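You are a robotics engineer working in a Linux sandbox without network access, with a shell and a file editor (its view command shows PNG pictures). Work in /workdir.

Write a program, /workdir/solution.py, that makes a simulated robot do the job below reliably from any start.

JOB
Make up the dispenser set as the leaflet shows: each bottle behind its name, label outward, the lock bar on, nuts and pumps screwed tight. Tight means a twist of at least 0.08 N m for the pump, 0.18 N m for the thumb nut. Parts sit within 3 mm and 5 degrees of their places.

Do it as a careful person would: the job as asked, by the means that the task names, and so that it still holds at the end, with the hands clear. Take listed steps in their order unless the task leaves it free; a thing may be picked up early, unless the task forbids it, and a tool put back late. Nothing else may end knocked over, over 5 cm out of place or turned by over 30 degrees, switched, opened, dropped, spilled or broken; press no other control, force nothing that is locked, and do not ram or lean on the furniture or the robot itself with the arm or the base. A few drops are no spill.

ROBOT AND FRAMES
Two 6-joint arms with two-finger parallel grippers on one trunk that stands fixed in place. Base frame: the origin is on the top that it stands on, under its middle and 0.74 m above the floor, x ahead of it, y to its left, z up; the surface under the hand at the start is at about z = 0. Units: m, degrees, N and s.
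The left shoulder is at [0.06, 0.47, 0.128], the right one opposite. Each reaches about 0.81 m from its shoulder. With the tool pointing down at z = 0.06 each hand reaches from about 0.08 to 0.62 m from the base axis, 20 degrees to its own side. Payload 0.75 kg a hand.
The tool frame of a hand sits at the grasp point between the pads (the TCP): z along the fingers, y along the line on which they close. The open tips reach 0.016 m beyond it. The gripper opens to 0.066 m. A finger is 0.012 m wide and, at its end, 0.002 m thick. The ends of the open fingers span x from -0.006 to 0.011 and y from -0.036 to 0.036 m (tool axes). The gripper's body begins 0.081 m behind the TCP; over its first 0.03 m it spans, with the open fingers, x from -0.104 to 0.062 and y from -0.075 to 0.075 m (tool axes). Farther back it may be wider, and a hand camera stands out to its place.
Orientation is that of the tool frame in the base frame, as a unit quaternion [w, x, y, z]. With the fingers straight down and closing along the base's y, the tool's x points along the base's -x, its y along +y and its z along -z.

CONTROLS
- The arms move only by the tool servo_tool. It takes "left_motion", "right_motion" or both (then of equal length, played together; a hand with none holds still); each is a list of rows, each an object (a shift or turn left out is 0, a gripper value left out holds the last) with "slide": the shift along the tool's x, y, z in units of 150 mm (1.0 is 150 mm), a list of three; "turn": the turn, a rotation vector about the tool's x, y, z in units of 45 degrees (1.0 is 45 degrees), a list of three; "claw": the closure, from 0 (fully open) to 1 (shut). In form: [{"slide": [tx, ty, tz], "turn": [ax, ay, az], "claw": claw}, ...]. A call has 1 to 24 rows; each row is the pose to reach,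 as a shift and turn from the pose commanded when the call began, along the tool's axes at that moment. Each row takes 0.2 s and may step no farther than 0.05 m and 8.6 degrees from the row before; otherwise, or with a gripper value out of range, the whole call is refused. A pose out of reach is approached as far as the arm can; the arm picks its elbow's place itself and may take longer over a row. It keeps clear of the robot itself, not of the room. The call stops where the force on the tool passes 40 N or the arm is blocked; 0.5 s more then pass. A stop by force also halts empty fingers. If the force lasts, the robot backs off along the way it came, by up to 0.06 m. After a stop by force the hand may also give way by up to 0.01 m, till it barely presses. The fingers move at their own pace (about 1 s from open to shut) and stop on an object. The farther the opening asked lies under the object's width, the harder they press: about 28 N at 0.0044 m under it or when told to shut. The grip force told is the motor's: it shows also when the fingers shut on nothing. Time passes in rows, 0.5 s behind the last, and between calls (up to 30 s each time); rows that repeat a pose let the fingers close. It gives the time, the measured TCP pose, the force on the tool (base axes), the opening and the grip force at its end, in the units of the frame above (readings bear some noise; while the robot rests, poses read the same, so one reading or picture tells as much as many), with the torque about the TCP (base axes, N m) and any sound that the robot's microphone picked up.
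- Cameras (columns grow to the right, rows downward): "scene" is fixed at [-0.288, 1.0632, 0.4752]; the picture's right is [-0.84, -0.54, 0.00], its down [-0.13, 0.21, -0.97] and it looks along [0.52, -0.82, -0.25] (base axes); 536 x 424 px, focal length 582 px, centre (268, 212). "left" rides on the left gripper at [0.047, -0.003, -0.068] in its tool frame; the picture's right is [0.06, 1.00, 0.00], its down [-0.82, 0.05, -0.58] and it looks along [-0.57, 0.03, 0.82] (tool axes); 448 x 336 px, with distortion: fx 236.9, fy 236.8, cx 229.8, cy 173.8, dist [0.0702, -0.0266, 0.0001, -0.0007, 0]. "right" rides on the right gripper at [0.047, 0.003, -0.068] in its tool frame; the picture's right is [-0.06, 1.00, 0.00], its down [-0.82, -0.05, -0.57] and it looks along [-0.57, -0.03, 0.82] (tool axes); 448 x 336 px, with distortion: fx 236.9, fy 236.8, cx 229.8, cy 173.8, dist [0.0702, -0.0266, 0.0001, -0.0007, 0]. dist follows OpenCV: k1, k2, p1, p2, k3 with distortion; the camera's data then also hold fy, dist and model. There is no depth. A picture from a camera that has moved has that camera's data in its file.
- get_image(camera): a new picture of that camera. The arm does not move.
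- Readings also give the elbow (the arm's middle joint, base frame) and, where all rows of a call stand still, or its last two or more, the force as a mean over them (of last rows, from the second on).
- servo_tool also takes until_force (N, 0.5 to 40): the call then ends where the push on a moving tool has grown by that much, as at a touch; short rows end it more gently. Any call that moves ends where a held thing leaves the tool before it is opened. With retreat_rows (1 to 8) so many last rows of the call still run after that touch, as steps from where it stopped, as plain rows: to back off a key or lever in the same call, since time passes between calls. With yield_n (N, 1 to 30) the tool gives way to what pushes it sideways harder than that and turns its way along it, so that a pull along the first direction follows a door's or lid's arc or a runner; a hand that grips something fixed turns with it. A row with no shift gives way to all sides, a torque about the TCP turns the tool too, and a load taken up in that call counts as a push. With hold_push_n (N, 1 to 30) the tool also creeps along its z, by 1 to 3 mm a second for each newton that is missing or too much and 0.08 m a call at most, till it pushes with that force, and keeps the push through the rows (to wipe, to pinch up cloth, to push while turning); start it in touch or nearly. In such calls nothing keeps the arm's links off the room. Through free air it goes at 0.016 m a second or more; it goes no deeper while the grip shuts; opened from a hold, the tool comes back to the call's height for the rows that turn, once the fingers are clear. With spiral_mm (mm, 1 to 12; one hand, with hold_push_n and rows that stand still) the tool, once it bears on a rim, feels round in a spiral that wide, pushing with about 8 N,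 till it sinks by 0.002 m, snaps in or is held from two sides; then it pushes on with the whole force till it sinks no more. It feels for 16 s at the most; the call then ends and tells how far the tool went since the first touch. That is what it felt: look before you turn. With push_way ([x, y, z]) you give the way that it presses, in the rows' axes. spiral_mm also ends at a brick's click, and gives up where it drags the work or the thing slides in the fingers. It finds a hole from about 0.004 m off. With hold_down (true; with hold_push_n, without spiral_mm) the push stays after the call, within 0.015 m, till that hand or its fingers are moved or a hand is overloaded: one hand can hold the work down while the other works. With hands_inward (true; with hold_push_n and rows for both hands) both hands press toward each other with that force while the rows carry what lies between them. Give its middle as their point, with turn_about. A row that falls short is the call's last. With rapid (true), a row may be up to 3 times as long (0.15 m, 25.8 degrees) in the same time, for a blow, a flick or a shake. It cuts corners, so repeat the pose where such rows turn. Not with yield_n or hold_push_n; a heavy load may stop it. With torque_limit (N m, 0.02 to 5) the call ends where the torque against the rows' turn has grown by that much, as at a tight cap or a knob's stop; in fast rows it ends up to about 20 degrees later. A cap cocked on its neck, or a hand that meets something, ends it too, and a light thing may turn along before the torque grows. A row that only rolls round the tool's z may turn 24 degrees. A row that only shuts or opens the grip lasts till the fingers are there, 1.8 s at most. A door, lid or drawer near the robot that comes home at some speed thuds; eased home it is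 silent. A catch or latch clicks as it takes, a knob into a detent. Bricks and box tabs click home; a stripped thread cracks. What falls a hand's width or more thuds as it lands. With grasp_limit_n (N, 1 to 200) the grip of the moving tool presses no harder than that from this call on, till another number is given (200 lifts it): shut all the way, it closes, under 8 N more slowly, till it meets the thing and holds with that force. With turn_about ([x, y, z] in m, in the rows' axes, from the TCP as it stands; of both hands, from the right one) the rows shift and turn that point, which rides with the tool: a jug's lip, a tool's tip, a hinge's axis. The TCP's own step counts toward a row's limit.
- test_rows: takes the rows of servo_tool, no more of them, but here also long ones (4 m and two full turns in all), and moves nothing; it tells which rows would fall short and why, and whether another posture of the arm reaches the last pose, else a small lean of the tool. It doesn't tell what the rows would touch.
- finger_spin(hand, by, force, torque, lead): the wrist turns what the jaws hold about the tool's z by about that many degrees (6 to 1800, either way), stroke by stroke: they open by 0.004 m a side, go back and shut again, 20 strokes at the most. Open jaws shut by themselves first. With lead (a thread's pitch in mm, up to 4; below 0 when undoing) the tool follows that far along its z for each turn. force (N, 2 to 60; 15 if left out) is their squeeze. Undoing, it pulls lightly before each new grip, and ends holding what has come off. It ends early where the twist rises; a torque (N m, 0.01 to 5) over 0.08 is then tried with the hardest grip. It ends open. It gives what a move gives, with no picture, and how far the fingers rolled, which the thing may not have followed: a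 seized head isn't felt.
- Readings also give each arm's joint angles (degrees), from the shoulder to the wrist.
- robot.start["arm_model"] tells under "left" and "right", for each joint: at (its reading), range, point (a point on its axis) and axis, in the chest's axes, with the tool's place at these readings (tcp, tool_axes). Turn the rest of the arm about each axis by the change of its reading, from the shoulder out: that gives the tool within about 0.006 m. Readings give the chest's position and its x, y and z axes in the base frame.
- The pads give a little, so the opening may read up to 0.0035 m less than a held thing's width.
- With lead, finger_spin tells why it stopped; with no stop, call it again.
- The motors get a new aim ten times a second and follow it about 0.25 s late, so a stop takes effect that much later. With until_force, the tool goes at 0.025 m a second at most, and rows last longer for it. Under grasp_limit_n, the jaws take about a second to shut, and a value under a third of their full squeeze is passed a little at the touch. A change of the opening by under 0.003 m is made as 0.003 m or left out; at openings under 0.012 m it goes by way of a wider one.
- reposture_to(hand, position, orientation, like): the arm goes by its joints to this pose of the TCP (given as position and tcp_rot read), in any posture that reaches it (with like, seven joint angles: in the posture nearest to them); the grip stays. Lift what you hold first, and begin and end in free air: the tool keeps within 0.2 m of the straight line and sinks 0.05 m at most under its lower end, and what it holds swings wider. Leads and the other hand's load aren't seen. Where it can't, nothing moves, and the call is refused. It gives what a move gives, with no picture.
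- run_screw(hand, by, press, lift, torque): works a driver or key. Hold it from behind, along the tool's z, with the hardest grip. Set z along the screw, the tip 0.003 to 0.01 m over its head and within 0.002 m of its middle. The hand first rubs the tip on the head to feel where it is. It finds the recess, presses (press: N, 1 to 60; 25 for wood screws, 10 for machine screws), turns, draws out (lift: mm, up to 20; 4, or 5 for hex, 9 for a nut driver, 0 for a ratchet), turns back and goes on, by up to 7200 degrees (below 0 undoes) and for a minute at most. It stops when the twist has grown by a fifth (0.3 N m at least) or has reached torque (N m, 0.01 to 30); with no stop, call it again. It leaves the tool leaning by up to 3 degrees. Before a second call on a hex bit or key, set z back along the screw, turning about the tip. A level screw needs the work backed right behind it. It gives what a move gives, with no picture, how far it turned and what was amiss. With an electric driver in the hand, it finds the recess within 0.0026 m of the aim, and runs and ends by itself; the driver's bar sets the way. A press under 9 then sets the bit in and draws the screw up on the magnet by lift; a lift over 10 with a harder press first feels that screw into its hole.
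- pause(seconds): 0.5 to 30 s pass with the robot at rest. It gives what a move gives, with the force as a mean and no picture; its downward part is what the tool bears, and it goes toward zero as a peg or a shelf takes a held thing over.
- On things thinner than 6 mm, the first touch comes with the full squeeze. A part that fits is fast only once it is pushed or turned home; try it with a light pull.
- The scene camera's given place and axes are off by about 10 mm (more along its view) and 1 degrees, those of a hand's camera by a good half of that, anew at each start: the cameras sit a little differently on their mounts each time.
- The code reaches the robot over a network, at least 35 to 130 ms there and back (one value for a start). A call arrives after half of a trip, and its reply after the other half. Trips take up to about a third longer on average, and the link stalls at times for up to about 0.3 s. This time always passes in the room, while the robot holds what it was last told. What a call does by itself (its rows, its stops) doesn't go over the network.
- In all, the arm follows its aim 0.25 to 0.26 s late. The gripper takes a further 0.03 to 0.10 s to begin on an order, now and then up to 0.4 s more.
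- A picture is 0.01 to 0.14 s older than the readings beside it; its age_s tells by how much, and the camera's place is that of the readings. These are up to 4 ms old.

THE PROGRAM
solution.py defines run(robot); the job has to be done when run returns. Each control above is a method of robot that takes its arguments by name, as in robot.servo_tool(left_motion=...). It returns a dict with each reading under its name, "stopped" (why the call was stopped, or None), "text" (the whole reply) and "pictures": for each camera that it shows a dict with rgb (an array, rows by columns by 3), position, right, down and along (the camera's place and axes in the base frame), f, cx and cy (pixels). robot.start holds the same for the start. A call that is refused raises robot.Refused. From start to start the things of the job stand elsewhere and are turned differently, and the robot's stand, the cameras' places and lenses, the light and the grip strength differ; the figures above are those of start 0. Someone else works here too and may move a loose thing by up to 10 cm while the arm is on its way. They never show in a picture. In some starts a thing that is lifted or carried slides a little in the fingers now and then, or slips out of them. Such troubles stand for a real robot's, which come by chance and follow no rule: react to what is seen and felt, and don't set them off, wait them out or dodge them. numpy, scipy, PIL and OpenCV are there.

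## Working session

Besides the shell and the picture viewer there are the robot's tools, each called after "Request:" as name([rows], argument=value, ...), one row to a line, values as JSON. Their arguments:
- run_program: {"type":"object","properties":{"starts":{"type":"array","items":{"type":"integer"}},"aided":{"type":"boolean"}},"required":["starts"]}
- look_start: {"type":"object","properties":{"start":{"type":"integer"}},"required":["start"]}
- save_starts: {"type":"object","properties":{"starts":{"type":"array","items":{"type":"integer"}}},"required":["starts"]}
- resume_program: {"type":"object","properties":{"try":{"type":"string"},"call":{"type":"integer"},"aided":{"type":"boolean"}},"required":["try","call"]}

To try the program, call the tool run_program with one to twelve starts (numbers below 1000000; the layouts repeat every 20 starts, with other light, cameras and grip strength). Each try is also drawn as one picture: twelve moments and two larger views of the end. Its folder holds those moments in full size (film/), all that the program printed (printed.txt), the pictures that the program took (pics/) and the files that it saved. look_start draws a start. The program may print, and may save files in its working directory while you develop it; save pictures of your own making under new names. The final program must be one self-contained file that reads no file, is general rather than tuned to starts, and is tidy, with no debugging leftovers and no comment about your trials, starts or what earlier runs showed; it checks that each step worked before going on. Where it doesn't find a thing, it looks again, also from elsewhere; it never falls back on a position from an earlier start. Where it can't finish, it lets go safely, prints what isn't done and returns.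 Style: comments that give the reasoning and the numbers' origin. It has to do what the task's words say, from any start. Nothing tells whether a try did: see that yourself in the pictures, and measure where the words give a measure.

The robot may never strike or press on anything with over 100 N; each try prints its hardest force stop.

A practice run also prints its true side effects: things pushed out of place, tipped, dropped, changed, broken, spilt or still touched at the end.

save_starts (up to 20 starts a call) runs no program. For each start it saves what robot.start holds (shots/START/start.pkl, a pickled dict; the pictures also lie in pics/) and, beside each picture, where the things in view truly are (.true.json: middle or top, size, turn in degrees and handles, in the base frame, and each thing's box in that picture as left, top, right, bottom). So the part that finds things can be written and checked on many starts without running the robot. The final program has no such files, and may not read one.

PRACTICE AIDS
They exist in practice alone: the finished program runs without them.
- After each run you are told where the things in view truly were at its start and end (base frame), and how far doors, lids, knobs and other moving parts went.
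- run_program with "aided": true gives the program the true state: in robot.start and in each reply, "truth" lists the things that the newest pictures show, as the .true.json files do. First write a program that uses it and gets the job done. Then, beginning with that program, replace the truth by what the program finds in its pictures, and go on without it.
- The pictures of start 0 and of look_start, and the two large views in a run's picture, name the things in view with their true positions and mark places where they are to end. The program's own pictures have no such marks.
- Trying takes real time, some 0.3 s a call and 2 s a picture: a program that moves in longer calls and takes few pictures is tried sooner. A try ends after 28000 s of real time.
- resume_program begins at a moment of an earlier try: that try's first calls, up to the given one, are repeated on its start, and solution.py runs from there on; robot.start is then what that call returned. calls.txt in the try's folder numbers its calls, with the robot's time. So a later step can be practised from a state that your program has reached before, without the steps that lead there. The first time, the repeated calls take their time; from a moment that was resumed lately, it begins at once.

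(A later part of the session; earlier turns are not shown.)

```bash
cd /workdir; cat dev/s30_parts.py dev/s40_belief.py dev/s50_arm.py
```

```text
# ---------------------------------------------------------------- the parts
# Sizes were measured in close pictures of the parts. Each part's frame has z up
# its axis and its front (names, label, nozzle) toward -y.

PITCH = 66 * MM             # from pocket to pocket
POST = 122 * MM             # from the stand's middle to each post
DECK = 35 * MM              # top of the stand's base
POCKET_FLOOR = 12 * MM
BAR_SEAT = 108 * MM         # the posts' shoulders
STUD_TIP = 128 * MM
BOTTLE_SHOULDER = 95 * MM
BOTTLE_TOP = 123 * MM
BAR_THICKNESS = 8 * MM
TUBE = 80 * MM              # a pump's dip tube, under its collar
TRAY_FLOOR = 6 * MM
RACK_TOP = 94 * MM

# Colours as ranges of hue (degrees), saturation and brightness; see View.coloured.
COLOURS = {
    "green": ((105, 175), (0.22, 9), (8, 256)),
    "white": ((-181, 181), (0, 0.19), (55, 256)),
    "orange": ((43, 63), (0.75, 9), (12, 256)),
    "brass": ((60, 90), (0.6, 9), (15, 256)),
    "red wood": ((15, 50), (0.25, 1.15), (8, 256)),
    "pine": ((48, 80), (0.42, 1.1), (12, 256)),
    "black": ((-181, 181), (0, 0.45), (0, 75)),
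    "blue": ((-165, -105), (0.2, 9), (12, 256)),
}


class Kind:
    """A sort of part. heart holds points inside it, which from every side lie within
    its outline; period is the turn about z after which its shape looks the same;
    shapes under tail show only while it is out of its holder."""

    def __init__(self, shapes, heart, period, tail=(), weight=0.0, feet=((0, 0, 0),)):
        self.shape, self.whole, self.weight = Group(shapes), Group([*shapes, *tail]), weight
        self.skin, self.heart, self.period = self.whole.skin, np.array(heart) * MM, period
        self.feet = np.array(feet, float)
        self.middle = self.heart.mean(0) * (0, 0, 1)
        self.radius = np.linalg.norm(self.shape.skin[:, :2], axis=1).max()


def stand_kind():
    shapes = [Block(mm(-137, -40, 0), (137 * MM, 40 * MM, DECK), sunk=1.5 * MM)]
    for k in (-1, 0, 1):    # a pocket shows best at the foot of its chamfer
        corners = [(k * PITCH + i * 24.8 * MM, j * 24.8 * MM, DECK - 1.5 * MM)
                   for i, j in ((-1, -1), (1, -1), (1, 1), (-1, 1))]
        shapes.append(Mark(outline(corners, dark=1)))
    for x in (-POST, POST):
        shapes += [Rod(x, 0, 6 * MM, DECK, BAR_SEAT),
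                   Rod(x, 0, 2.75 * MM, BAR_SEAT, STUD_TIP, rims=("top",))]
    return Kind(shapes, [(x, 0, 30) for x in (-100, 0, 100)], np.pi)


STAND = stand_kind()
BOTTLE = Kind([Block(mm(-24, -24, 0), (24 * MM, 24 * MM, BOTTLE_SHOULDER), rounding=5 * MM),
               Rod(0, 0, 10.9 * MM, BOTTLE_SHOULDER + 2 * MM, BOTTLE_TOP, rims=("top",)),
               Mark(circle(0, 0, BOTTLE_TOP, 8.2 * MM, dark=1))],
              list(itertools.product((-17, 0, 17), (-17, 0, 17), (8, 35, 60, 88))), np.pi / 2, weight=2.3)
BAR = Kind([Plate(mm(-137, -22, 0), (137 * MM, 22 * MM, BAR_THICKNESS), 1.5 * MM,
                  [(k * PITCH, 12.7 * MM) for k in (-1, 0, 1)] + [(-POST, 3.5 * MM), (POST, 3.5 * MM)])],
           list(itertools.product((-110, -95, -38, -28, 28, 38, 95, 110), (-14, 0, 14), (6,))), np.pi,
           weight=0.6, feet=((-POST, 0, 0), (POST, 0, 0)))
NUT = Kind([Rod(0, 0, *mm(8, 0, 7), rims=("foot",)), Rod(0, 0, *mm(13, 7, 18), rims=("foot",)),
            Rod(0, 0, *mm(12.2, 18, 19), rims=("top",)), Mark(circle(0, 0, *mm(19, 3.4), dark=1))],
           list(itertools.product((-7, 0, 7), (-7, 7), (13, 17))), 0)
PUMP = Kind([Rod(0, 0, *mm(16, 0, 18), dark=1), Rod(0, 0, *mm(6, 18, 29), rims=(), dark=1),
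             Rod(0, 0, *mm(11.5, 29, 39.5), dark=1), Block(mm(-3.3, -29, 32), mm(3.3, -11.5, 38.5))],
            list(itertools.product((-9, 0, 9), (-9, 0, 9), (4, 14)))
            + list(itertools.product((-6, 6), (-6, 6), (34,))) + [(0, -18, 35), (0, -25, 35)], 2 * np.pi,
            tail=[Rod(0, 0, 3 * MM, -TUBE, 0, rims=())], weight=0.2)
# The sides and the end of the nozzle, where it stands out over the collar.
NOZZLE = [Mark(stroke(mm(*a, 37), mm(*b, 37))) for a, b in
          (((-3.1, -17), (-3.1, -28)), ((3.1, -17), (3.1, -28)), ((-2.5, -28.8), (2.5, -28.8)))]
RACK = Kind([Block(mm(-120, -18, 6), (120 * MM, 18 * MM, RACK_TOP))],
            list(itertools.product((-110, -55, -30, 30, 55, 110), (0,), (30, 60, 90))), np.pi)


# ---------------------------------------------------------------- what is where
# The arms' readings are off by several degrees, so one Kalman filter holds a tree
# of frames (joint zeros, hands, cameras, parts), each with six unknown errors.
# Every fit in a picture ties a part to a camera and corrects them all.

class Belief:
    def __init__(self):
        self.frames, self.cov = [], np.zeros((0, 0))

    def add(self, frame):
        """Make room for a frame's errors, and return their place in the state."""
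        self.frames.append(frame)
        self.cov = np.pad(self.cov, (0, 6))
        return slice(len(self.cov) - 6, len(self.cov))

    def chain(self, frame):
        """A frame's pose in the room, and how it moves (in its axes) with the errors."""
        if frame is None:
            return np.eye(4), np.zeros((6, len(self.cov)))
        T, H = self.chain(frame.parent)
        at, own = frame.local()
        H = adjoint(inverse(at)) @ H
        H[:, frame.span] += own
        return T @ at, H

    def between(self, camera, frame):
        """The frame as the camera should see it: pose, covariance and Jacobian."""
        (A, Ha), (B, Hb) = self.chain(camera), self.chain(frame)
        at = inverse(A) @ B
        H = Hb - adjoint(inverse(at)) @ Ha
        return at, H @ self.cov @ H.T + spread_of(0.02, 0.01), H

    def learn(self, camera, frame, fit):
        _, spread, H = self.between(camera, frame)
        prior = np.linalg.inv(spread)
        gain = self.cov @ H.T @ prior
        for _ in range(3):      # errors of several degrees are not quite linear
            change = gain @ six(inverse(self.between(camera, frame)[0]) @ fit.at)
            for other in self.frames:
                other.correct(change[other.span])
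        # However many edges agree, the shapes are true to only 0.3 mm and 0.15 degrees.
        floor = np.linalg.inv(spread_of(0.3, 0.15))
        info = fit.info - fit.info @ np.linalg.solve(fit.info + floor, fit.info)
        self.cov -= gain @ (spread - np.linalg.inv(prior + info)) @ gain.T
        self.cov = (self.cov + self.cov.T) / 2


class Frame:
    """A pose within a parent frame (None: the room), known but for a small error."""

    def __init__(self, belief, parent=None, at=np.eye(4), spread=0):
        self.belief, self.span = belief, belief.add(self)
        self.put(parent, at, spread)

    def put(self, parent, at, spread):
        self.parent, self.at = parent, at
        self.belief.cov[self.span] = self.belief.cov[:, self.span] = 0
        self.loosen(spread)

    def attach(self, parent, spread):
        """Let it ride with another parent from where it is now."""
        self.put(parent, self.seen_from(parent), spread)

    def loosen(self, spread):
        self.belief.cov[self.span, self.span] += spread

    def fade(self, kept, spread):
        """Keep only this share of what is known about a passing error."""
        self.at = unsix(kept * six(self.at))
        self.belief.cov[self.span] *= kept
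        self.belief.cov[:, self.span] *= kept
        self.loosen((1 - kept ** 2) * spread)

    def local(self):
        return self.at, np.eye(6)

    def correct(self, change):
        self.at = self.at @ unsix(change)

    @property
    def pose(self):
        return self.belief.chain(self)[0]

    def seen_from(self, other):
        return inverse(self.belief.chain(other)[0]) @ self.pose


class Thing(Frame):
    def __init__(self, belief, name, kind, colour):
        super().__init__(belief)
        self.name, self.kind, self.colour = name, kind, colour
        self.known = False      # whether it has a pose of its own
        self.placed = False     # whether it is done with, and counts as part of the stand
        self.goal = None        # its place on the stand
        self.home = None        # where it was last taken from
        self.turned = None      # how far it has been screwed on, once it is on its thread

    @property
    def middle(self):
        return carry(self.pose, self.kind.middle)

    def turn(self, angle):
        """Take another side for its front; the thing itself stays as it is."""
        half = upright(0, 0, 0, angle)
        self.at = self.at @ half
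        back = adjoint(inverse(half))
        self.belief.cov[self.span] = back @ self.belief.cov[self.span]
        self.belief.cov[:, self.span] = self.belief.cov[:, self.span] @ back.T


# ---------------------------------------------------------------- arms

JOINTS = [0, 1, 3, 4, 5, 6]     # the third of the seven listed joints is fixed
GAPE = 66 * MM
DOWN = pose(turn=(0, np.pi, 0))
PADS = mm(2.5, 0, 0)            # the line midway between the fingertips, in the tool's frame
WRIST = (0, 0, -0.2)            # where the last three axes meet, in the tool's frame
# Upper arm and forearm span 0.604 m when straight; the arm still tracks well at 0.599.
STRETCH = 0.598
# A wall stands 0.08 m beyond the right shoulder, and the elbow is 0.07 m wide.
ELBOW_LIMIT = -0.497
# A joint rests this far behind its aim, whichever way it came. The figures are 0.7 of
# the measured play, since too much allowance would make a correction overshoot.
PLAY = np.array([0.1, 0.38, 0.38, 0.1, 0.1, 0.35]) * DEG
# How far each joint gives under a load, per N m.
GIVE = np.array([0, 1.0, 0.5, 1.5, 1.5, 0]) * DEG
# What joint zeros alone leave unexplained of the hand's true pose.
WANDER = spread_of((1.5, 1.5, 2.0), 0.3)


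def hand_pose(position, heading, lean=0.0):
    """Fingers down, the camera looking toward heading, the tips leant that way."""
    return upright(*position, heading) @ pose(turn=(0, -lean, 0)) @ DOWN


def shifted(T, shift):
    return pose(shift) @ T


def raised(T, height):
    """The pose moved straight up to this height, if it is lower."""
    return shifted(T, UP * max(0, height - T[2, 3]))


def fingers(opening):
    """The outline of both fingers in the tool's frame, as the hand's camera sees it."""
    rows = []
    for s in (-1, 1):
        def at(x, y, z):
            return mm(x, 0, z) + (0, s * (opening / 2 + y * MM), 0)
        rows += [stroke(at(7.35, 0, 16), at(-2.35, 0, 16), (0, s, 0)),
                 stroke(at(7.35, 2, 16), at(13.7, 16.1, -16), (-1, 0, 0)),
                 stroke(at(-2.35, 0, 16), at(-15.2, 3.5, -20), (0, s, 0))]
    return Group([Mark(np.vstack(rows), (0, 0, -1))])


def finger_hulls(opening):
    """Points whose hull takes in a finger, with 1 mm to spare, for each finger."""
    hull = mm((6.2, -0.8, 17), (6.2, 4, 17), (-4.6, -0.8, 17), (-4.6, 4, 17), (14.5, -0.8, -24),
              (14.5, 22, -24), (-19, 3, -24), (-19, 22, -24), (17, -0.8, -38), (17, 50, -30),
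              (-35, 3, -60), (-35, 50, -60)) + (0, opening / 2, 0)
    return hull, hull * (1, -1, 1)


def hand_clearance(points, opening):
    """About how near these points (tool frame) come to the hand, whose outline was
    measured in pictures from the other hand's camera."""
    x, y, z = points[:, 0], np.abs(points[:, 1]), points[:, 2]
    back = np.clip(16 * MM - z, 0, 66 * MM)     # the fingers thicken behind their tips
    out = y - opening / 2
    finger = np.max([z - 16 * MM, 0.95 * (x - 7.5 * MM - 0.33 * back), 0.95 * (-2.5 * MM - 0.37 * back - x),
                     0.09 * back - out, 0.9 * (out - 2 * MM - 0.44 * back)], axis=0)
    rail = np.max([z + 79 * MM, np.abs(x) - 16 * MM, y - 77 * MM], axis=0)
    body = np.max([z + 88 * MM, x - 35 * MM, -110 * MM - x, y - 28 * MM], axis=0)
    camera = np.linalg.norm(points - mm(52, 0, -83), axis=1) - 16 * MM
    return np.min([finger, rail, body, camera], initial=1.0)


class Joints(Frame):
    """The tool's frame as the joints place it; its errors are the joints' zeros."""

    def __init__(self, belief, model, chest):
        # Deviations as found by fitting the zeros to pictures of the stand.
        super().__init__(belief, spread=np.diag((np.array([2, 0.7, 0.7, 4, 2, 2.5]) * DEG) ** 2))
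        self.zeros = np.zeros(6)
        self.model_angles = np.array(model["at"])[JOINTS] * DEG
        self.limits = np.array(model["range"])[JOINTS] * DEG
        self.points = np.array(model["point"])[JOINTS] + chest
        self.axes = [unit(model["axis"][j]) for j in JOINTS]
        turn = Rotation.from_matrix(np.array(model["tool_axes"]).T).as_rotvec()
        self.model_tool = pose(np.array(model["tcp"]) + chest, turn)
        self.shoulder = self.points[1]
        self.angles = self.model_angles

    @property
    def sense(self):
        """Whether the last joint counts with (1) or against (-1) a turn about the tool's z."""
        return np.sign(self.axes[5] @ self.model_tool[:3, 2])

    def forward(self, angles):
        """The tool's pose, its motion (in its axes) with each joint, and the joints' places."""
        T, axes, points = np.eye(4), np.empty((6, 3)), np.empty((6, 3))
        for j, angle in enumerate(angles - self.model_angles):
            axes[j], points[j] = T[:3, :3] @ self.axes[j], carry(T, self.points[j])
            step = pose(turn=self.axes[j] * angle)
            step[:3, 3] = self.points[j] - step[:3, :3] @ self.points[j]
            T = T @ step
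        T = T @ self.model_tool
        back = T[:3, :3].T
        return T, np.vstack([back @ np.cross(axes, T[:3, 3] - points).T, back @ axes.T]), points

    def guess(self, T):
        """Angles to solve from: elbow up, the waist facing the wrist, the roll about right."""
        def bearings(T):
            return np.array([heading_of(carry(T, WRIST) - self.shoulder), heading_of(T[:3, 0])])

        swing, turn = bearings(T) - bearings(self.model_tool)
        waist = self.model_angles[0] + self.axes[0][2] * swing
        roll = self.model_angles[5] + self.axes[5][2] * (turn - swing)
        return np.array([waist, 0.3, 1.2, 0, 1.6, roll])

    def backward(self, T, angles):
        """The angles nearest to these that bring the tool to T, or None."""
        for _ in range(25):
            now, J, _ = self.forward(angles)
            error = six(inverse(now) @ T)
            if np.abs(error).max() < 1e-5:
                return angles
            step = np.linalg.solve(J.T @ J + 1e-6 * np.eye(6), J.T @ error)
            angles = angles + step / max(1, np.abs(step).max() / 0.5)
        return None

    def local(self):
        return self.forward(self.angles + self.zeros)[:2]

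    def correct(self, change):
        self.zeros = self.zeros + change


class Arm:
    """One arm, moved to true poses: joint zeros, sag and play are allowed for."""

    def __init__(self, robot, side, belief):
        self.robot, self.side, start = robot, side, robot.start
        self.sign = 1 if side == "left" else -1
        self.joints = Joints(belief, start["arm_model"][side], np.array(start["chest position"]))
        self.hand = Frame(belief, self.joints, spread=WANDER)
        self.take(start)
        self.read_then = self.read()
        self.told_mount = inverse(self.read_then) @ View(start["pictures"][side]).told
        self.camera = Frame(belief, self.hand, self.told_mount, spread_of(4.5, 0.4))
        self.fingers = Frame(belief, self.hand, spread=spread_of(0.5, 0.1))
        self.aim = self.joints.angles       # the angles last commanded
        self.adrift = False                 # whether those are only guessed
        self.sag = np.zeros(6)              # how far from its aim each joint rests, load aside
        self.held = None

    def take(self, reply):
        """Keep this arm's readings from a reply."""
        w, x, y, z = reply[self.side + "_tcp_rot"]
        T = pose(reply[self.side + "_position"], Rotation.from_quat([x, y, z, w]).as_rotvec())
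        self.joints.angles = np.array(reply[self.side + "_joint angles"])[JOINTS] * DEG
        self.refine(T)
        self.opening = reply[self.side + "_opening"]
        self.squeeze = reply[self.side + "_finger_force"]

    def refine(self, T):
        """A read pose is finer than the joint readings, which come in 0.1 degrees."""
        angles = self.joints.backward(T, self.joints.angles)
        if angles is not None:
            self.joints.angles = angles

    def read(self):
        return self.joints.forward(self.joints.angles)[0]

    @property
    def pose(self):
        return self.hand.pose

    @property
    def parked(self):
        """Whether the hand is far enough to its own side to leave the stand to the other."""
        return self.sign * self.pose[1, 3] > 0.28

    def overreach(self, T):
        """How far the wrist would be beyond the arm's stretch."""
        return length(carry(T, WRIST) - self.joints.shoulder) - STRETCH

    def solve(self, T):
        """The readings at which the hand truly is at T, or None if it cannot get there."""
        if self.overreach(T) > 0:
            return None
        T = T @ inverse(self.hand.at)
        angles = self.joints.backward(T, self.joints.guess(T))
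        if angles is None:
            return None
        angles = wrap(angles - self.joints.zeros)
        low, high = self.joints.limits.T
        if (angles < low + 3 * DEG).any() or (angles > high - 3 * DEG).any():
            return None
        return angles if self.joints.forward(angles)[2][2, 1] > ELBOW_LIMIT else None

    def eased(self, T, pivot=(0, 0, 0)):
        """T, leant about a point (tool axes) just enough to bring it within reach."""
        pivot = carry(T, pivot)
        axis = unit(np.cross(pivot - self.joints.shoulder, UP))
        for lean in np.arange(0, 31, 0.5) * DEG:
            leant = pose(pivot, axis * lean) @ pose(-pivot) @ T
            if self.overreach(leant) <= 0:
                return leant
        return T

    def hanging(self, angles):
        """How far the aim has to lie beyond these angles for the joints to rest at them."""
        T, J, _ = self.joints.forward(angles)
        return self.sag + GIVE * (self.held.kind.weight if self.held else 0) * (T[2, :3] @ J[:3])

    def call(self, control, **options):
        """Run a control and keep its readings. Rows count from the commanded pose, and
        after a stop or a row that fell short that is no longer known."""
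        reply = getattr(self.robot, control)(**options)
        self.take(reply)
        reply["halted"] = reply["stopped"] or next((key for key in reply if "out of reach" in key), None)
        if reply["halted"] or control == "finger_spin" or "hold_push_n" in options:
            self.aim, self.adrift = self.joints.angles + self.hanging(self.joints.angles), True
        return reply

    def relax(self):
        """Take the strain off the arm by aiming, in absolute terms, at where it is."""
        aim = self.joints.angles + self.hanging(self.joints.angles)
        T = self.joints.forward(aim)[0]
        x, y, z, w = Rotation.from_matrix(T[:3, :3]).as_quat().tolist()
        try:
            if not self.call("reposture_to", hand=self.side, position=T[:3, 3].tolist(), orientation=[w, x, y, z],
                             like=np.insert(aim / DEG, 2, 0).tolist())["halted"]:
                self.aim, self.adrift = aim, False
        except self.robot.Refused:
            a = self.joints.forward(self.aim)[0]
            self.play_rows([a @ unsix(s * six(inverse(a) @ T)) for s in (0.25, 0.5, 0.75, 1)], aim)

    def play_rows(self, poses, aim, opening=None, **options):
        """Command these read poses, the last of which has the angles aim."""
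        start = self.joints.forward(self.aim)[0]
        for first in range(0, len(poses), 24):
            rows, turn = [], np.zeros(3)
            for T in poses[first:first + 24]:
                step = six(inverse(start) @ T)
                # Past half a turn the rotation vector has to go on, not flip.
                if step[3:] @ turn < 0 and length(turn) > 2:
                    step[3:] *= 1 - 2 * np.pi / length(step[3:])
                turn = step[3:]
                rows.append({"slide": (step[:3] / 0.15).tolist(), "turn": (turn / (45 * DEG)).tolist()})
                if opening is not None:
                    rows[-1]["claw"] = float(np.clip(1 - opening / GAPE, 0, 1))
            self.aim, start = aim, T
            reply = self.call("servo_tool", **{self.side + "_motion": rows}, **options)
            if reply["halted"]:
                break
        return reply

    def go(self, *targets, opening=None, pace=None):
        """Move in straight lines through these true poses."""
        pace = pace or (0.022 if self.held else 0.035)      # m a row, of 0.05 allowed
        if self.adrift:
            self.relax()
        # What has been learnt of the sag holds only nearby.
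        self.sag *= np.exp(-length(targets[-1][:3, 3] - self.pose[:3, 3]) / 0.5)
        poses, aim, before = [], self.aim, self.joints.angles
        for T in targets:
            angles = self.solve(T)
            if angles is None:
                note("unreachable", T=T)  #DEV
                raise Trouble(f"the {self.side} hand cannot reach {T[:3, 3].round(3)}")
            new_aim = angles + self.hanging(angles) + PLAY * np.clip((angles - before) / (0.1 * DEG), -1, 1)
            # Turning as the joints would takes the wrist the way round that it can go.
            blend = [self.joints.forward(aim + s * (new_aim - aim))[0] for s in np.linspace(0, 1, 7)]
            turn = 6 * max(length(six(inverse(a) @ b)[3:]) for a, b in zip(blend, blend[1:]))
            way = blend[-1][:3, 3] - blend[0][:3, 3]
            count = int(max(length(way) / pace, turn / (8 * DEG))) + 1
            for s in np.arange(1, count + 1) / count:
                poses.append(self.joints.forward(aim + s * (new_aim - aim))[0])
                poses[-1][:3, 3] = blend[0][:3, 3] + s * way
            aim, before = new_aim, angles
        was = self.joints.angles  #DEV
        reply = self.play_rows(poses + poses[-1:], aim, opening)    # a still row to come to rest
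        note("go", side=self.side, T=targets[-1], at=self.pose, stopped=reply["halted"], arm=self, before=was)  #DEV
        if reply["halted"]:
            raise Trouble(f"the {self.side} arm was stopped: {reply['halted'][:80]}")

    def settle(self, T, within=1.5 * MM, points=((0, 0, 0),), tries=6, height=2.5 * MM):
        """Correct in free air till these points (tool axes) are within so much of where T
        puts them, sideways and in height. The joints stick and slip by 0.2 degrees,
        so this takes a few goes; it tells whether it got there."""
        for attempt in range(tries + 1):
            off = carry(self.pose, points) - carry(T, points)
            if np.linalg.norm(off[:, :2], axis=1).max() < within and abs(off[:, 2].mean()) < height:
                return True
            if attempt == tries:
                return False
            self.go(T)
            if self.pose[2, 3] > T[2, 3] + 0.01:    # in free air the hand never rests so high
                raise Trouble(f"something is in the way of the {self.side} hand")
            self.sag += 0.6 * np.clip(self.solve(T) - self.joints.angles, -DEG, DEG)

    def stir(self, radii, sink, twist=0.0):
        """Circle three times about the commanded pose, the radius going from one value to
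        the other, while sinking by so much; twist is a rocking about the upright."""
        start, s = self.joints.forward(self.aim)[0], np.arange(1, 23) / 22
        radius = np.interp(s, (0, 0.1, 0.95, 1), (0, *radii, 0))
        ways = np.c_[radius * np.cos(6 * np.pi * s), radius * np.sin(6 * np.pi * s), -sink * s]
        poses = [shifted(start @ pose(turn=(0, 0, twist * np.sin(10 * np.pi * t))), way) for t, way in zip(s, ways)]
        reply = self.play_rows(poses + poses[-1:], self.joints.backward(poses[-1], self.aim))
        if reply["halted"]:
            raise Trouble(f"the {self.side} arm was stopped: {reply['halted'][:80]}")

    @property
    def rolled(self):
        """The last joint's angle, counted the way that a screw is done up."""
        return self.joints.sense * self.joints.angles[5]

    def roll(self, angle, pace=23 * DEG, press=0.0, **options):
        """Turn the last joint by so much, at pace a row as far as 22 rows allow, the hand
        first aiming deeper by press."""
        if self.adrift:
            self.relax()
        count = min(int(abs(angle) / pace) + 1, 22)
        rows = [{"slide": [0, 0, press / 0.15], "turn": [0, 0, float(angle * min(k / count, 1) / (45 * DEG))]}
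                for k in range(0 if press else 1, count + 2)]
        self.aim = self.joints.backward(self.joints.forward(self.aim)[0] @ pose((0, 0, press)), self.aim)
        self.aim[5] += self.joints.sense * angle
        return self.call("servo_tool", **{self.side + "_motion": rows}, **options)

    def roll_range(self):
        """Between which angles the hand can roll where it is; the mast may be in the way."""
        ends = []
        for end in (-160 * DEG, 160 * DEG):
            turns = np.linspace(0, end - self.rolled, 25)
            rows = [{"turn": [0, 0, float(turn / (45 * DEG))]} for turn in turns[1:]]
            short = re.search(r"rows? (\d+)", self.robot.test_rows(**{self.side + "_motion": rows})["text"])
            ends.append(self.rolled + turns[max(int(short[1]) - 3, 0) if short else -1])
        return ends

    def set_fingers(self, opening):
        """Open or shut the fingers, and wait for them."""
        self.play_rows([self.joints.forward(self.aim)[0]], self.aim, opening)

    def view(self, picture=None):
        """A picture from the hand's camera, the fingers masked."""
        view = View(picture or self.robot.get_image(camera=self.side)["pictures"][self.side])
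        self.refine(view.told @ inverse(self.told_mount))
        # The wander is alike in poses within about 0.2 m and 140 degrees of each other.
        moved = six(inverse(self.read_then) @ self.read())
        apart = length(moved[:3]) ** 2 / 0.2 ** 2 + length(moved[3:]) ** 2 / 2.5 ** 2
        self.hand.fade(np.exp(-apart / 2 - 0.005), WANDER)
        self.read_then = self.read()
        view.arm, view.pose = self, self.camera.pose
        view.whole = view.free.copy()
        for hull in finger_hulls(self.opening):
            view.cover(carry(inverse(self.camera.at), hull))
        note("view", view=view)  #DEV
        return view
```

```bash
cd /workdir; cat dev/s60_scene.py dev/s70_moves.py dev/s80_stand.py
```

```text
# ---------------------------------------------------------------- looking

# The fingers leave the upper half of a hand's picture free. This ray (tool axes)
# goes through the middle of that half.
EYE = mm(47, 0, -68)
SIGHT = np.array([-np.sin(17 * DEG), 0, np.cos(17 * DEG)])
DRAWS = np.random.default_rng(0).standard_normal((1500, 6))
DRAWS[0] = 0


class Rest:
    """A way in which a part can lie: its pose with its middle over the origin, the turn
    after which it looks the same, and how sure its height (mm) and tilt (degrees) are."""

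    def __init__(self, at, period, height=2.5, tilt=0.5):
        self.at, self.period = at, period
        back = adjoint(inverse(pose(turn=six(at)[3:])))
        self.spread = back @ spread_of((20, 20, height), (tilt, tilt, 20)) @ back.T


def standing(kind, z, height=2.5):
    return Rest(pose((0, 0, z)), kind.period, height)


class Scene:
    """The arms and the parts, and the means to find the parts in pictures."""

    def __init__(self, robot):
        self.belief = belief = Belief()
        self.left, self.right = self.arms = [Arm(robot, side, belief) for side in ("left", "right")]
        self.stand = Thing(belief, "stand", STAND, None)
        self.bottles = [Thing(belief, name + " bottle", BOTTLE, colour) for name, colour in
                        (("shampoo", "green"), ("conditioner", "white"), ("body wash", "orange"))]
        self.bar = Thing(belief, "lock bar", BAR, "red wood")
        self.nuts = [Thing(belief, "thumb nut", NUT, "brass") for _ in range(2)]
        self.pumps = [Thing(belief, "pump", PUMP, "black") for _ in range(3)]
        self.rack = Thing(belief, "pump rack", RACK, "pine")
        self.things = [self.stand, *self.bottles, self.bar, *self.nuts, *self.pumps, self.rack]
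        note("scene", scene=self)  #DEV

    def find_camera(self, view):
        """Find how the camera sits on the hand from the outline of the fingers."""
        arm, masked = view.arm, view.free
        view.free, view.maps = view.whole, {}
        expected, spread, _ = self.belief.between(arm.camera, arm.fingers)
        shape, steps = fingers(arm.opening), np.arange(-16, 17, 2) * MM
        starts = view.search(shape, [(expected, list(itertools.product(steps, repeat=3)))], best=4)
        fit = max((view.fit(shape, at, spread, 10, expected) for at in starts), key=lambda f: f.match)
        view.free, view.maps = masked, {}
        note("fit", view=view, name="fingers", shape=shape, fit=fit, ok=fit.match > 0.6)  #DEV
        if fit.match > 0.6:
            self.belief.learn(arm.camera, arm.fingers, fit)
        return fit.match > 0.6

    def join(self, thing, joined=True):
        """Make a part that sits in its place one shape with the stand, or part it from that
        again. The stand alone is soon hidden, and all edges together give a surer fit."""
        thing.put(self.stand, thing.goal, spread_of(0.7, 1))
        thing.known, thing.placed = not joined, joined
        parts = [Group([part.kind.shape], part.goal) for part in self.things if part.placed]
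        self.stand.kind = Kind([STAND.shape, *parts], STAND.heart / MM, 2 * np.pi)

    def screens(self, thing):
        """The other parts, as what may hide this one (in its frame)."""
        back = inverse(thing.pose)
        return [Group([other.kind.shape], back @ other.pose, shows=False)
                for other in self.things if other.known and other is not thing]

    def judge(self, view, thing, starts, reach, colour=None):
        """Fit the thing from each of these poses. Returns the best fit, rated from 0 to 1
        by its edges, how far it lies from what was expected, and its colour if asked."""
        expected, spread, _ = self.belief.between(view.arm.camera, thing)
        screens = Group(self.screens(thing) + [Mark(np.empty((0, 9)))])
        loose = any(thing is arm.held for arm in self.arms) or tilt_of(thing.pose) > 30 * DEG
        shape = Group([thing.kind.whole if loose else thing.kind.shape, screens])
        fits = [view.fit(shape, at, spread, reach, expected) for at in starts]
        for fit in fits:
            off = six(inverse(expected) @ fit.at)
            fit.surprise = off @ np.linalg.solve(spread, off)
            fit.rating = fit.match * fit.count / (fit.count + 4) / (1 + (fit.surprise / 50) ** 2)
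            if colour:
                heart = thing.kind.heart
                heart = heart[~screens.hides(inverse(fit.at)[:3, 3], heart)]
                fit.share, count = view.share(colour, carry(fit.at, heart))
                # A label covers up to half of a bottle.
                fit.rating *= min(1, fit.share / 0.55) if count > 2 else 0.8
            fit.shape = shape  #DEV
        return max(fits, key=lambda fit: fit.rating)

    def refit(self, view, thing):
        """The best fit of the thing among the poses that it is likely to have."""
        expected, spread, _ = self.belief.between(view.arm.camera, thing)
        skin = thing.kind.shape.skin
        skin = skin[view.in_view(carry(expected, skin))[1]]
        starts = [expected]
        if len(skin) >= 10:
            # The factor is taken from the last row up, so that a turn brings its shift along.
            root = np.linalg.cholesky(spread[::-1, ::-1])[::-1, ::-1]
            skin = skin[::len(skin) // 8]
            blur = np.array([view.project(carry(expected @ unsix(root @ d), skin)) for d in DRAWS[:20]]).std(0).max()
            if blur > 2.5:      # px; the fit alone might then settle on the wrong edges
                shifts = 1.4 * DRAWS[:int(min(25 * blur ** 2, 1500)), :3] @ (expected[:3, :3] @ root[:3, :3]).T
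                turned = [expected @ unsix(1.2 * root[:, 3:] @ d[3:]) for d in DRAWS[:3 if thing.kind is NUT else 16]]
                starts += view.search(thing.kind.shape, [(at, shifts) for at in turned], best=4)
        return self.judge(view, thing, starts, 10)

    def track(self, view, thing, least=0.5, fit=None):
        """Look for the thing where it should be, and learn from what is seen."""
        fit = fit or self.refit(view, thing)
        note("fit", view=view, name=thing.name, shape=fit.shape, fit=fit, ok=fit.rating > least, thing=thing)  #DEV
        if fit.rating > least:
            self.belief.learn(view.arm.camera, thing, fit)
        return fit.rating > least

    def candidates(self, view, thing, rest, near, radius):
        """Poses in the room, within radius of near, at which the picture may show the thing."""
        kind, back = thing.kind, inverse(view.pose)
        middle = carry(rest.at, kind.middle)
        # Steps of 4 px in place, and as much at the thing's ends in turn.
        step = np.clip(4 * length(carry(back, np.r_[near[:2], middle[2]])) / view.f[0], 3 * MM, 6 * MM)
        steps = np.arange(-radius, radius, step)
        places = np.array([(near[0] + x, near[1] + y, 0) for x in steps for y in steps])
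        pixels, keep = view.in_view(carry(back, places + middle))
        if thing.colour:
            mask = cv2.blur((view.coloured(thing.colour) & view.free).astype(np.float32), (17, 17)) > 0.2
            i = np.rint(pixels[keep]).astype(int)
            keep[keep] = mask[i[:, 1], i[:, 0]]
        elif len(places):   # a large part may have its middle behind a finger
            keep[:] = True
        places = places[keep]
        reach = np.linalg.norm(carry(rest.at, kind.shape.skin)[:, :2], axis=1).max()
        yaws = np.linspace(0, rest.period, int(rest.period * reach / (2 * step)) + 1, endpoint=False)
        # The outline changes with the view, so it is worked out anew for each cell.
        cells = np.floor((places - np.r_[near[:2], 0]) / max(0.06, 2 * reach) + 0.5)
        trials = []
        for cell in np.unique(cells, axis=0):
            here = places[(cells == cell).all(1)]
            trials += [(back @ upright(*here.mean(0), yaw) @ rest.at, (here - here.mean(0)) @ back[:3, :3].T)
                       for yaw in yaws]
        return [view.pose @ at for at in view.search(kind.shape, trials, best=14)]

    def find(self, view, thing, rests, near, radius, least=0.55):
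        """Look for the thing anywhere within radius of near, resting in one of these ways."""
        thing.known, best = False, (least, None, None, None)
        taken = [other.middle for other in self.things if other.known and other.kind is thing.kind]
        for rest in rests:
            for at in self.candidates(view, thing, rest, near, radius):
                thing.put(None, at, rest.spread)
                fit = self.judge(view, thing, [inverse(view.pose) @ at], 12, thing.colour)
                middle = carry(view.pose @ fit.at, thing.kind.middle)
                if fit.rating > best[0] and all(length(middle - other) > 0.024 for other in taken):
                    best = fit.rating, fit, at, rest
        _, fit, at, rest = best
        if fit:
            thing.put(None, at, rest.spread)
            self.belief.learn(view.arm.camera, thing, fit)
            thing.known = True
        note("fit", view=view, name="find " + thing.name, shape=fit and fit.shape, fit=fit, ok=bool(fit), thing=thing)  #DEV
        return thing.known

    def clearance(self, T, opening, but=()):
        """How near a hand at T comes to the known parts, but for these."""
        back = inverse(T)
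        return min([hand_clearance(carry(back @ thing.pose, thing.kind.skin), opening)
                    for thing in self.things if thing.known and thing not in but], default=1.0)


def vantage(point, heading, distance, lean=0.0):
    """The hand's pose from which its camera sees this point from so far off."""
    T = hand_pose((0, 0, 0), heading, lean)
    return shifted(T, point - carry(T, EYE + distance * SIGHT))


# ---------------------------------------------------------------- getting about

HEADINGS = np.arange(0, 360, 15) * DEG


class Worker(Scene):
    """Moves that keep clear of the parts, and looks from where they can be seen."""

    def other(self, arm):
        return self.right if arm is self.left else self.left

    def ceiling(self, arm):
        """The height at which the hand, with what it holds, passes 0.02 m over everything."""
        tops = [carry(t.pose, t.kind.skin)[:, 2].max() for t in self.things if t.known and t is not arm.held]
        hang = carry(arm.held.at, arm.held.kind.skin)[:, 2].max() if arm.held else 0
        return max(tops + [RACK_TOP + 0.04]) + max(hang, 16 * MM) + 0.02

    def travel(self, arm, T, opening=None):
        """Go up, across and down to T; the other arm first gets out of the way."""
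        if not self.other(arm).parked:
            self.park(self.other(arm))
        self.cross(arm, T, opening)

    def cross(self, arm, T, opening=None):
        height = self.ceiling(arm)
        tip = arm.held.at[:3, 3] if arm.held else (0, 0, 0)
        ends = [arm.eased(raised(end, height), tip) for end in (arm.pose, T) if end[2, 3] < height - 0.004]
        arm.go(*ends, T, opening=opening)

    def park(self, arm):
        self.cross(arm, hand_pose((0.33, arm.sign * 0.32, max(0.24, self.ceiling(arm))), 0))

    def vantages(self, arm, point, heading, distance, lean=0.0):
        """Poses in reach and high enough from which to see a point, the best first."""
        height = self.ceiling(arm)
        for extra in (0, 12 * DEG, 24 * DEG):
            for turn in (0, 20, -20, 45, -45, 70, -70):
                T = raised(vantage(point, heading + turn * DEG, distance, lean + extra), height)
                if arm.solve(T) is not None:
                    yield T

    def look_at(self, arm, point, heading, distance, lean=0.0):
        """A picture of a point from about this heading, or None if it is out of sight."""
        for T in self.vantages(arm, point, heading, distance, lean):
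            self.travel(arm, T)
            return arm.view()
        return None

    def outward(self, arm, point):
        """The heading from the arm's shoulder to a point."""
        return heading_of(point - arm.joints.shoulder)


# ---------------------------------------------------------------- the stand

NUDGE = spread_of((1, 1, 0), (0, 0, 0.4))   # how far work on the stand may shift it
MAST_RADIUS = 0.05      # the foot of the camera mast, at the base's origin


class StandWork(Worker):
    def __init__(self, robot):
        super().__init__(robot)
        self.trays = np.empty((0, 3))   # points at which tray has been seen

    def calibrate(self, arm):
        """Find the camera on the hand; dark things behind the fingers can spoil a try."""
        view = arm.view(arm.robot.start["pictures"][arm.side])
        for heading in (-40, 0, -80, 40):
            if self.find_camera(view):
                return
            self.travel(arm, hand_pose((0.2, arm.sign * 0.12, 0.24), arm.sign * heading * DEG))
            view = arm.view()
        raise Trouble(f"the {arm.side} camera does not show its fingers")

    def track_stand(self, view):
        """Look for the stand where it was, unless it fits clearly better a little way off."""
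        fit, steady = self.refit(view, self.stand), self.belief.cov.copy()
        if fit.rating < 0.55 or fit.surprise > 12:
            self.stand.loosen(25 * NUDGE)
            pushed = self.refit(view, self.stand)
            note("pushed", steady=fit.rating, pushed=pushed.rating)  #DEV
            if pushed.rating > max(fit.rating + 0.04, 0.5):
                fit = pushed
            else:
                self.belief.cov = steady
        return self.track(view, self.stand, 0.45, fit)

    def find_stand(self, view, near):
        """Search the picture for the stand within 0.13 m of a place."""
        before, known = self.stand.pose, self.stand.known
        on_top = Rest(np.eye(4), self.stand.kind.period, height=0.7, tilt=0.15)
        if not self.find(view, self.stand, [on_top], near, 0.13):
            self.stand.put(None, before, on_top.spread)
            self.stand.known = known
            return False
        # Its shape is the same end for end; a shift by hand does not turn it right round.
        if abs(wrap(yaw_of(self.stand.pose) - yaw_of(before))) > 90 * DEG:
            self.stand.turn(np.pi)
        return True

    def survey_stand(self, arm, near, agreeing=2):
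        """Look at the stand from several sides, till enough pictures in a row agree."""
        run = 0
        for turn, distance, lean in ((0, 0.36, 15), (-55, 0.3, 5), (45, 0.3, 15), (0, 0.27, 0),
                                     (-30, 0.42, 20), (25, 0.42, 20), (-70, 0.33, 10), (70, 0.33, 10)):
            point = self.stand.middle if run else np.r_[near[:2], DECK]
            heading = self.outward(arm, point) + arm.sign * turn * DEG
            view = self.look_at(arm, point, heading, distance, lean * DEG)
            if view is None:
                continue
            if self.stand.known and self.track_stand(view):
                run += 1
                self.note_trays(view)
                if run >= agreeing:
                    return
            else:
                run = int(self.find_stand(view, point))
        raise Trouble("the stand was not found")

    def note_trays(self, view):
        blue = cv2.erode((view.coloured("blue") & view.free).astype(np.uint8), np.ones((5, 5), np.uint8))
        rays = view.ray(4 * np.argwhere(blue[::4, ::4])[:, ::-1]) @ view.arm.camera.pose[:3, :3].T
        eye, rays = view.arm.camera.pose[:3, 3], rays[rays[:, 2] < -0.5]
        points = eye + rays * (0.01 - eye[2]) / rays[:, 2:]
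        self.trays = np.vstack([self.trays, points[(np.abs(points[:, 1]) < 0.2) & (points[:, 0] < 0.45)]])

    def spare_reach(self, at):
        """By how much the arms can do the job with upright hands on a stand at this pose.
        The left one brings the nuts to the posts, the right one the pumps to the pockets."""
        return -max(arm.overreach(hand_pose(carry(at, (s * x, 0, 0.165)), 0))
                    for arm, x in ((self.left, POST), (self.right, PITCH)) for s in (-1, 1))

    def berth(self):
        """The best pose for the stand: in both arms' reach, clear of mast and trays."""
        def gap(at, points):
            local = np.abs(carry(inverse(at), points)[:, :2]) - mm(137, 40)
            return np.min(local.max(1), initial=1.0)

        def merit(at):
            # A tray may be brushed, and a few blue specks are not a tray.
            rooms = gap(at, np.zeros((1, 3))) - MAST_RADIUS - 0.005, gap(at, self.trays) + 0.005
            return min(self.spare_reach(at), max(min(rooms), 0.004)) + 0.1 * min(*rooms, 0.03)

        return max((upright(x, y, 0, yaw * DEG) for x in np.arange(0.2, 0.25, 0.005)
                    for y in np.arange(-0.01, 0.06, 0.005) for yaw in range(-10, 21, 5)), key=merit)

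    def bring_stand(self):
        """The arms' reaches overlap only in a strip before the mast, so the stand is
        drawn there by its posts: it is too heavy to lift."""
        goal = self.berth()
        note("berth", goal=goal, spare=self.spare_reach(goal))  #DEV
        for _ in range(7):
            at = self.stand.pose
            if self.spare_reach(at) > 0.003:
                return
            # The nearer post leads and the other trails; that one is then swung into line.
            ends = sorted((-POST, POST), key=lambda x: length(carry(at, (x, 0, 0)) - carry(goal, (-POST, 0, 0))))
            ways = [carry(goal, (to, 0, 0)) - carry(at, (x, 0, 0)) for x, to in zip(ends, (-POST, POST))]
            k = int(length(ways[0]) < 0.03 and length(ways[1]) > length(ways[0]))
            try:
                self.drag(ends[k], carry(goal, ((-POST, POST)[k], 0, 0)))
            except Trouble as trouble:
                note("trouble", text=str(trouble))  #DEV
                self.let_go()
                self.survey_stand(self.left, self.stand.middle)
        raise Trouble("the stand could not be brought within reach")

    def drag(self, end, to):
        """Take the post at this end low down, and draw it to a place."""
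        stand = self.stand

        def grip(point, heading, height=0.066):     # the stud then ends 0.019 m under the palm
            return hand_pose((*point[:2], height), heading) @ pose(-PADS)

        post = carry(stand.pose, (end, 0, 0))
        arm = min(self.arms, key=lambda arm: max(arm.overreach(grip(p, 0)) for p in (post, to)))
        inward = heading_of(stand.middle - post)
        headings = [h for h in sorted(HEADINGS, key=lambda h: abs(wrap(h - inward)))
                    if all(arm.solve(grip(p, h + d * DEG)) is not None for p in (post, to) for d in (-15, 15))]
        if not headings:
            raise Trouble("the stand is out of reach")
        heading = headings[0]
        self.travel(arm, arm.eased(grip(post, heading, self.ceiling(arm))), GAPE)
        if not self.track_stand(arm.view()):
            raise Trouble("the stand is no longer where it was seen")
        post = carry(stand.pose, (end, 0, 0))
        arm.go(arm.eased(grip(post, heading, 0.15)), grip(post, heading, 0.075), pace=0.02)
        arm.settle(grip(post, heading), 2.5 * MM)
        arm.set_fingers(0)
        if not 7 * MM < arm.opening < 14 * MM:
            raise Trouble("the fingers missed the post")
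        try:
            # The arm gives some 0.03 m under the drag, so it is sent on by what is missing.
            aim = to
            for _ in range(4):
                arm.go(arm.eased(grip(aim, heading)), pace=0.012)
                missing = (to - carry(arm.pose, PADS)) * (1, 1, 0)
                if length(missing) < 4 * MM or length(aim + missing - to) > 0.06:
                    break
                aim = aim + 0.9 * missing
        finally:
            self.let_go()
            # The other end has followed the post about as a trailer would.
            now, far = carry(arm.pose, PADS) * (1, 1, 0), carry(stand.pose, (-end, 0, 0))
            for s in np.linspace(0, 1, 20):
                hitch = post + s * (now - post)
                far = hitch + 2 * POST * unit(far - hitch)
            stand.put(None, upright(*(now + far) / 2, heading_of((now - far) * end)),
                      spread_of((8, 20, 0.7), (0.15, 0.15, 7)))
            note("dragged", at=stand.pose)  #DEV
        self.survey_stand(arm, stand.middle, 1)

    def let_go(self):
        for arm in self.arms:
            if arm.opening < GAPE - 5 * MM:
                arm.relax()
                arm.set_fingers(GAPE)
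```

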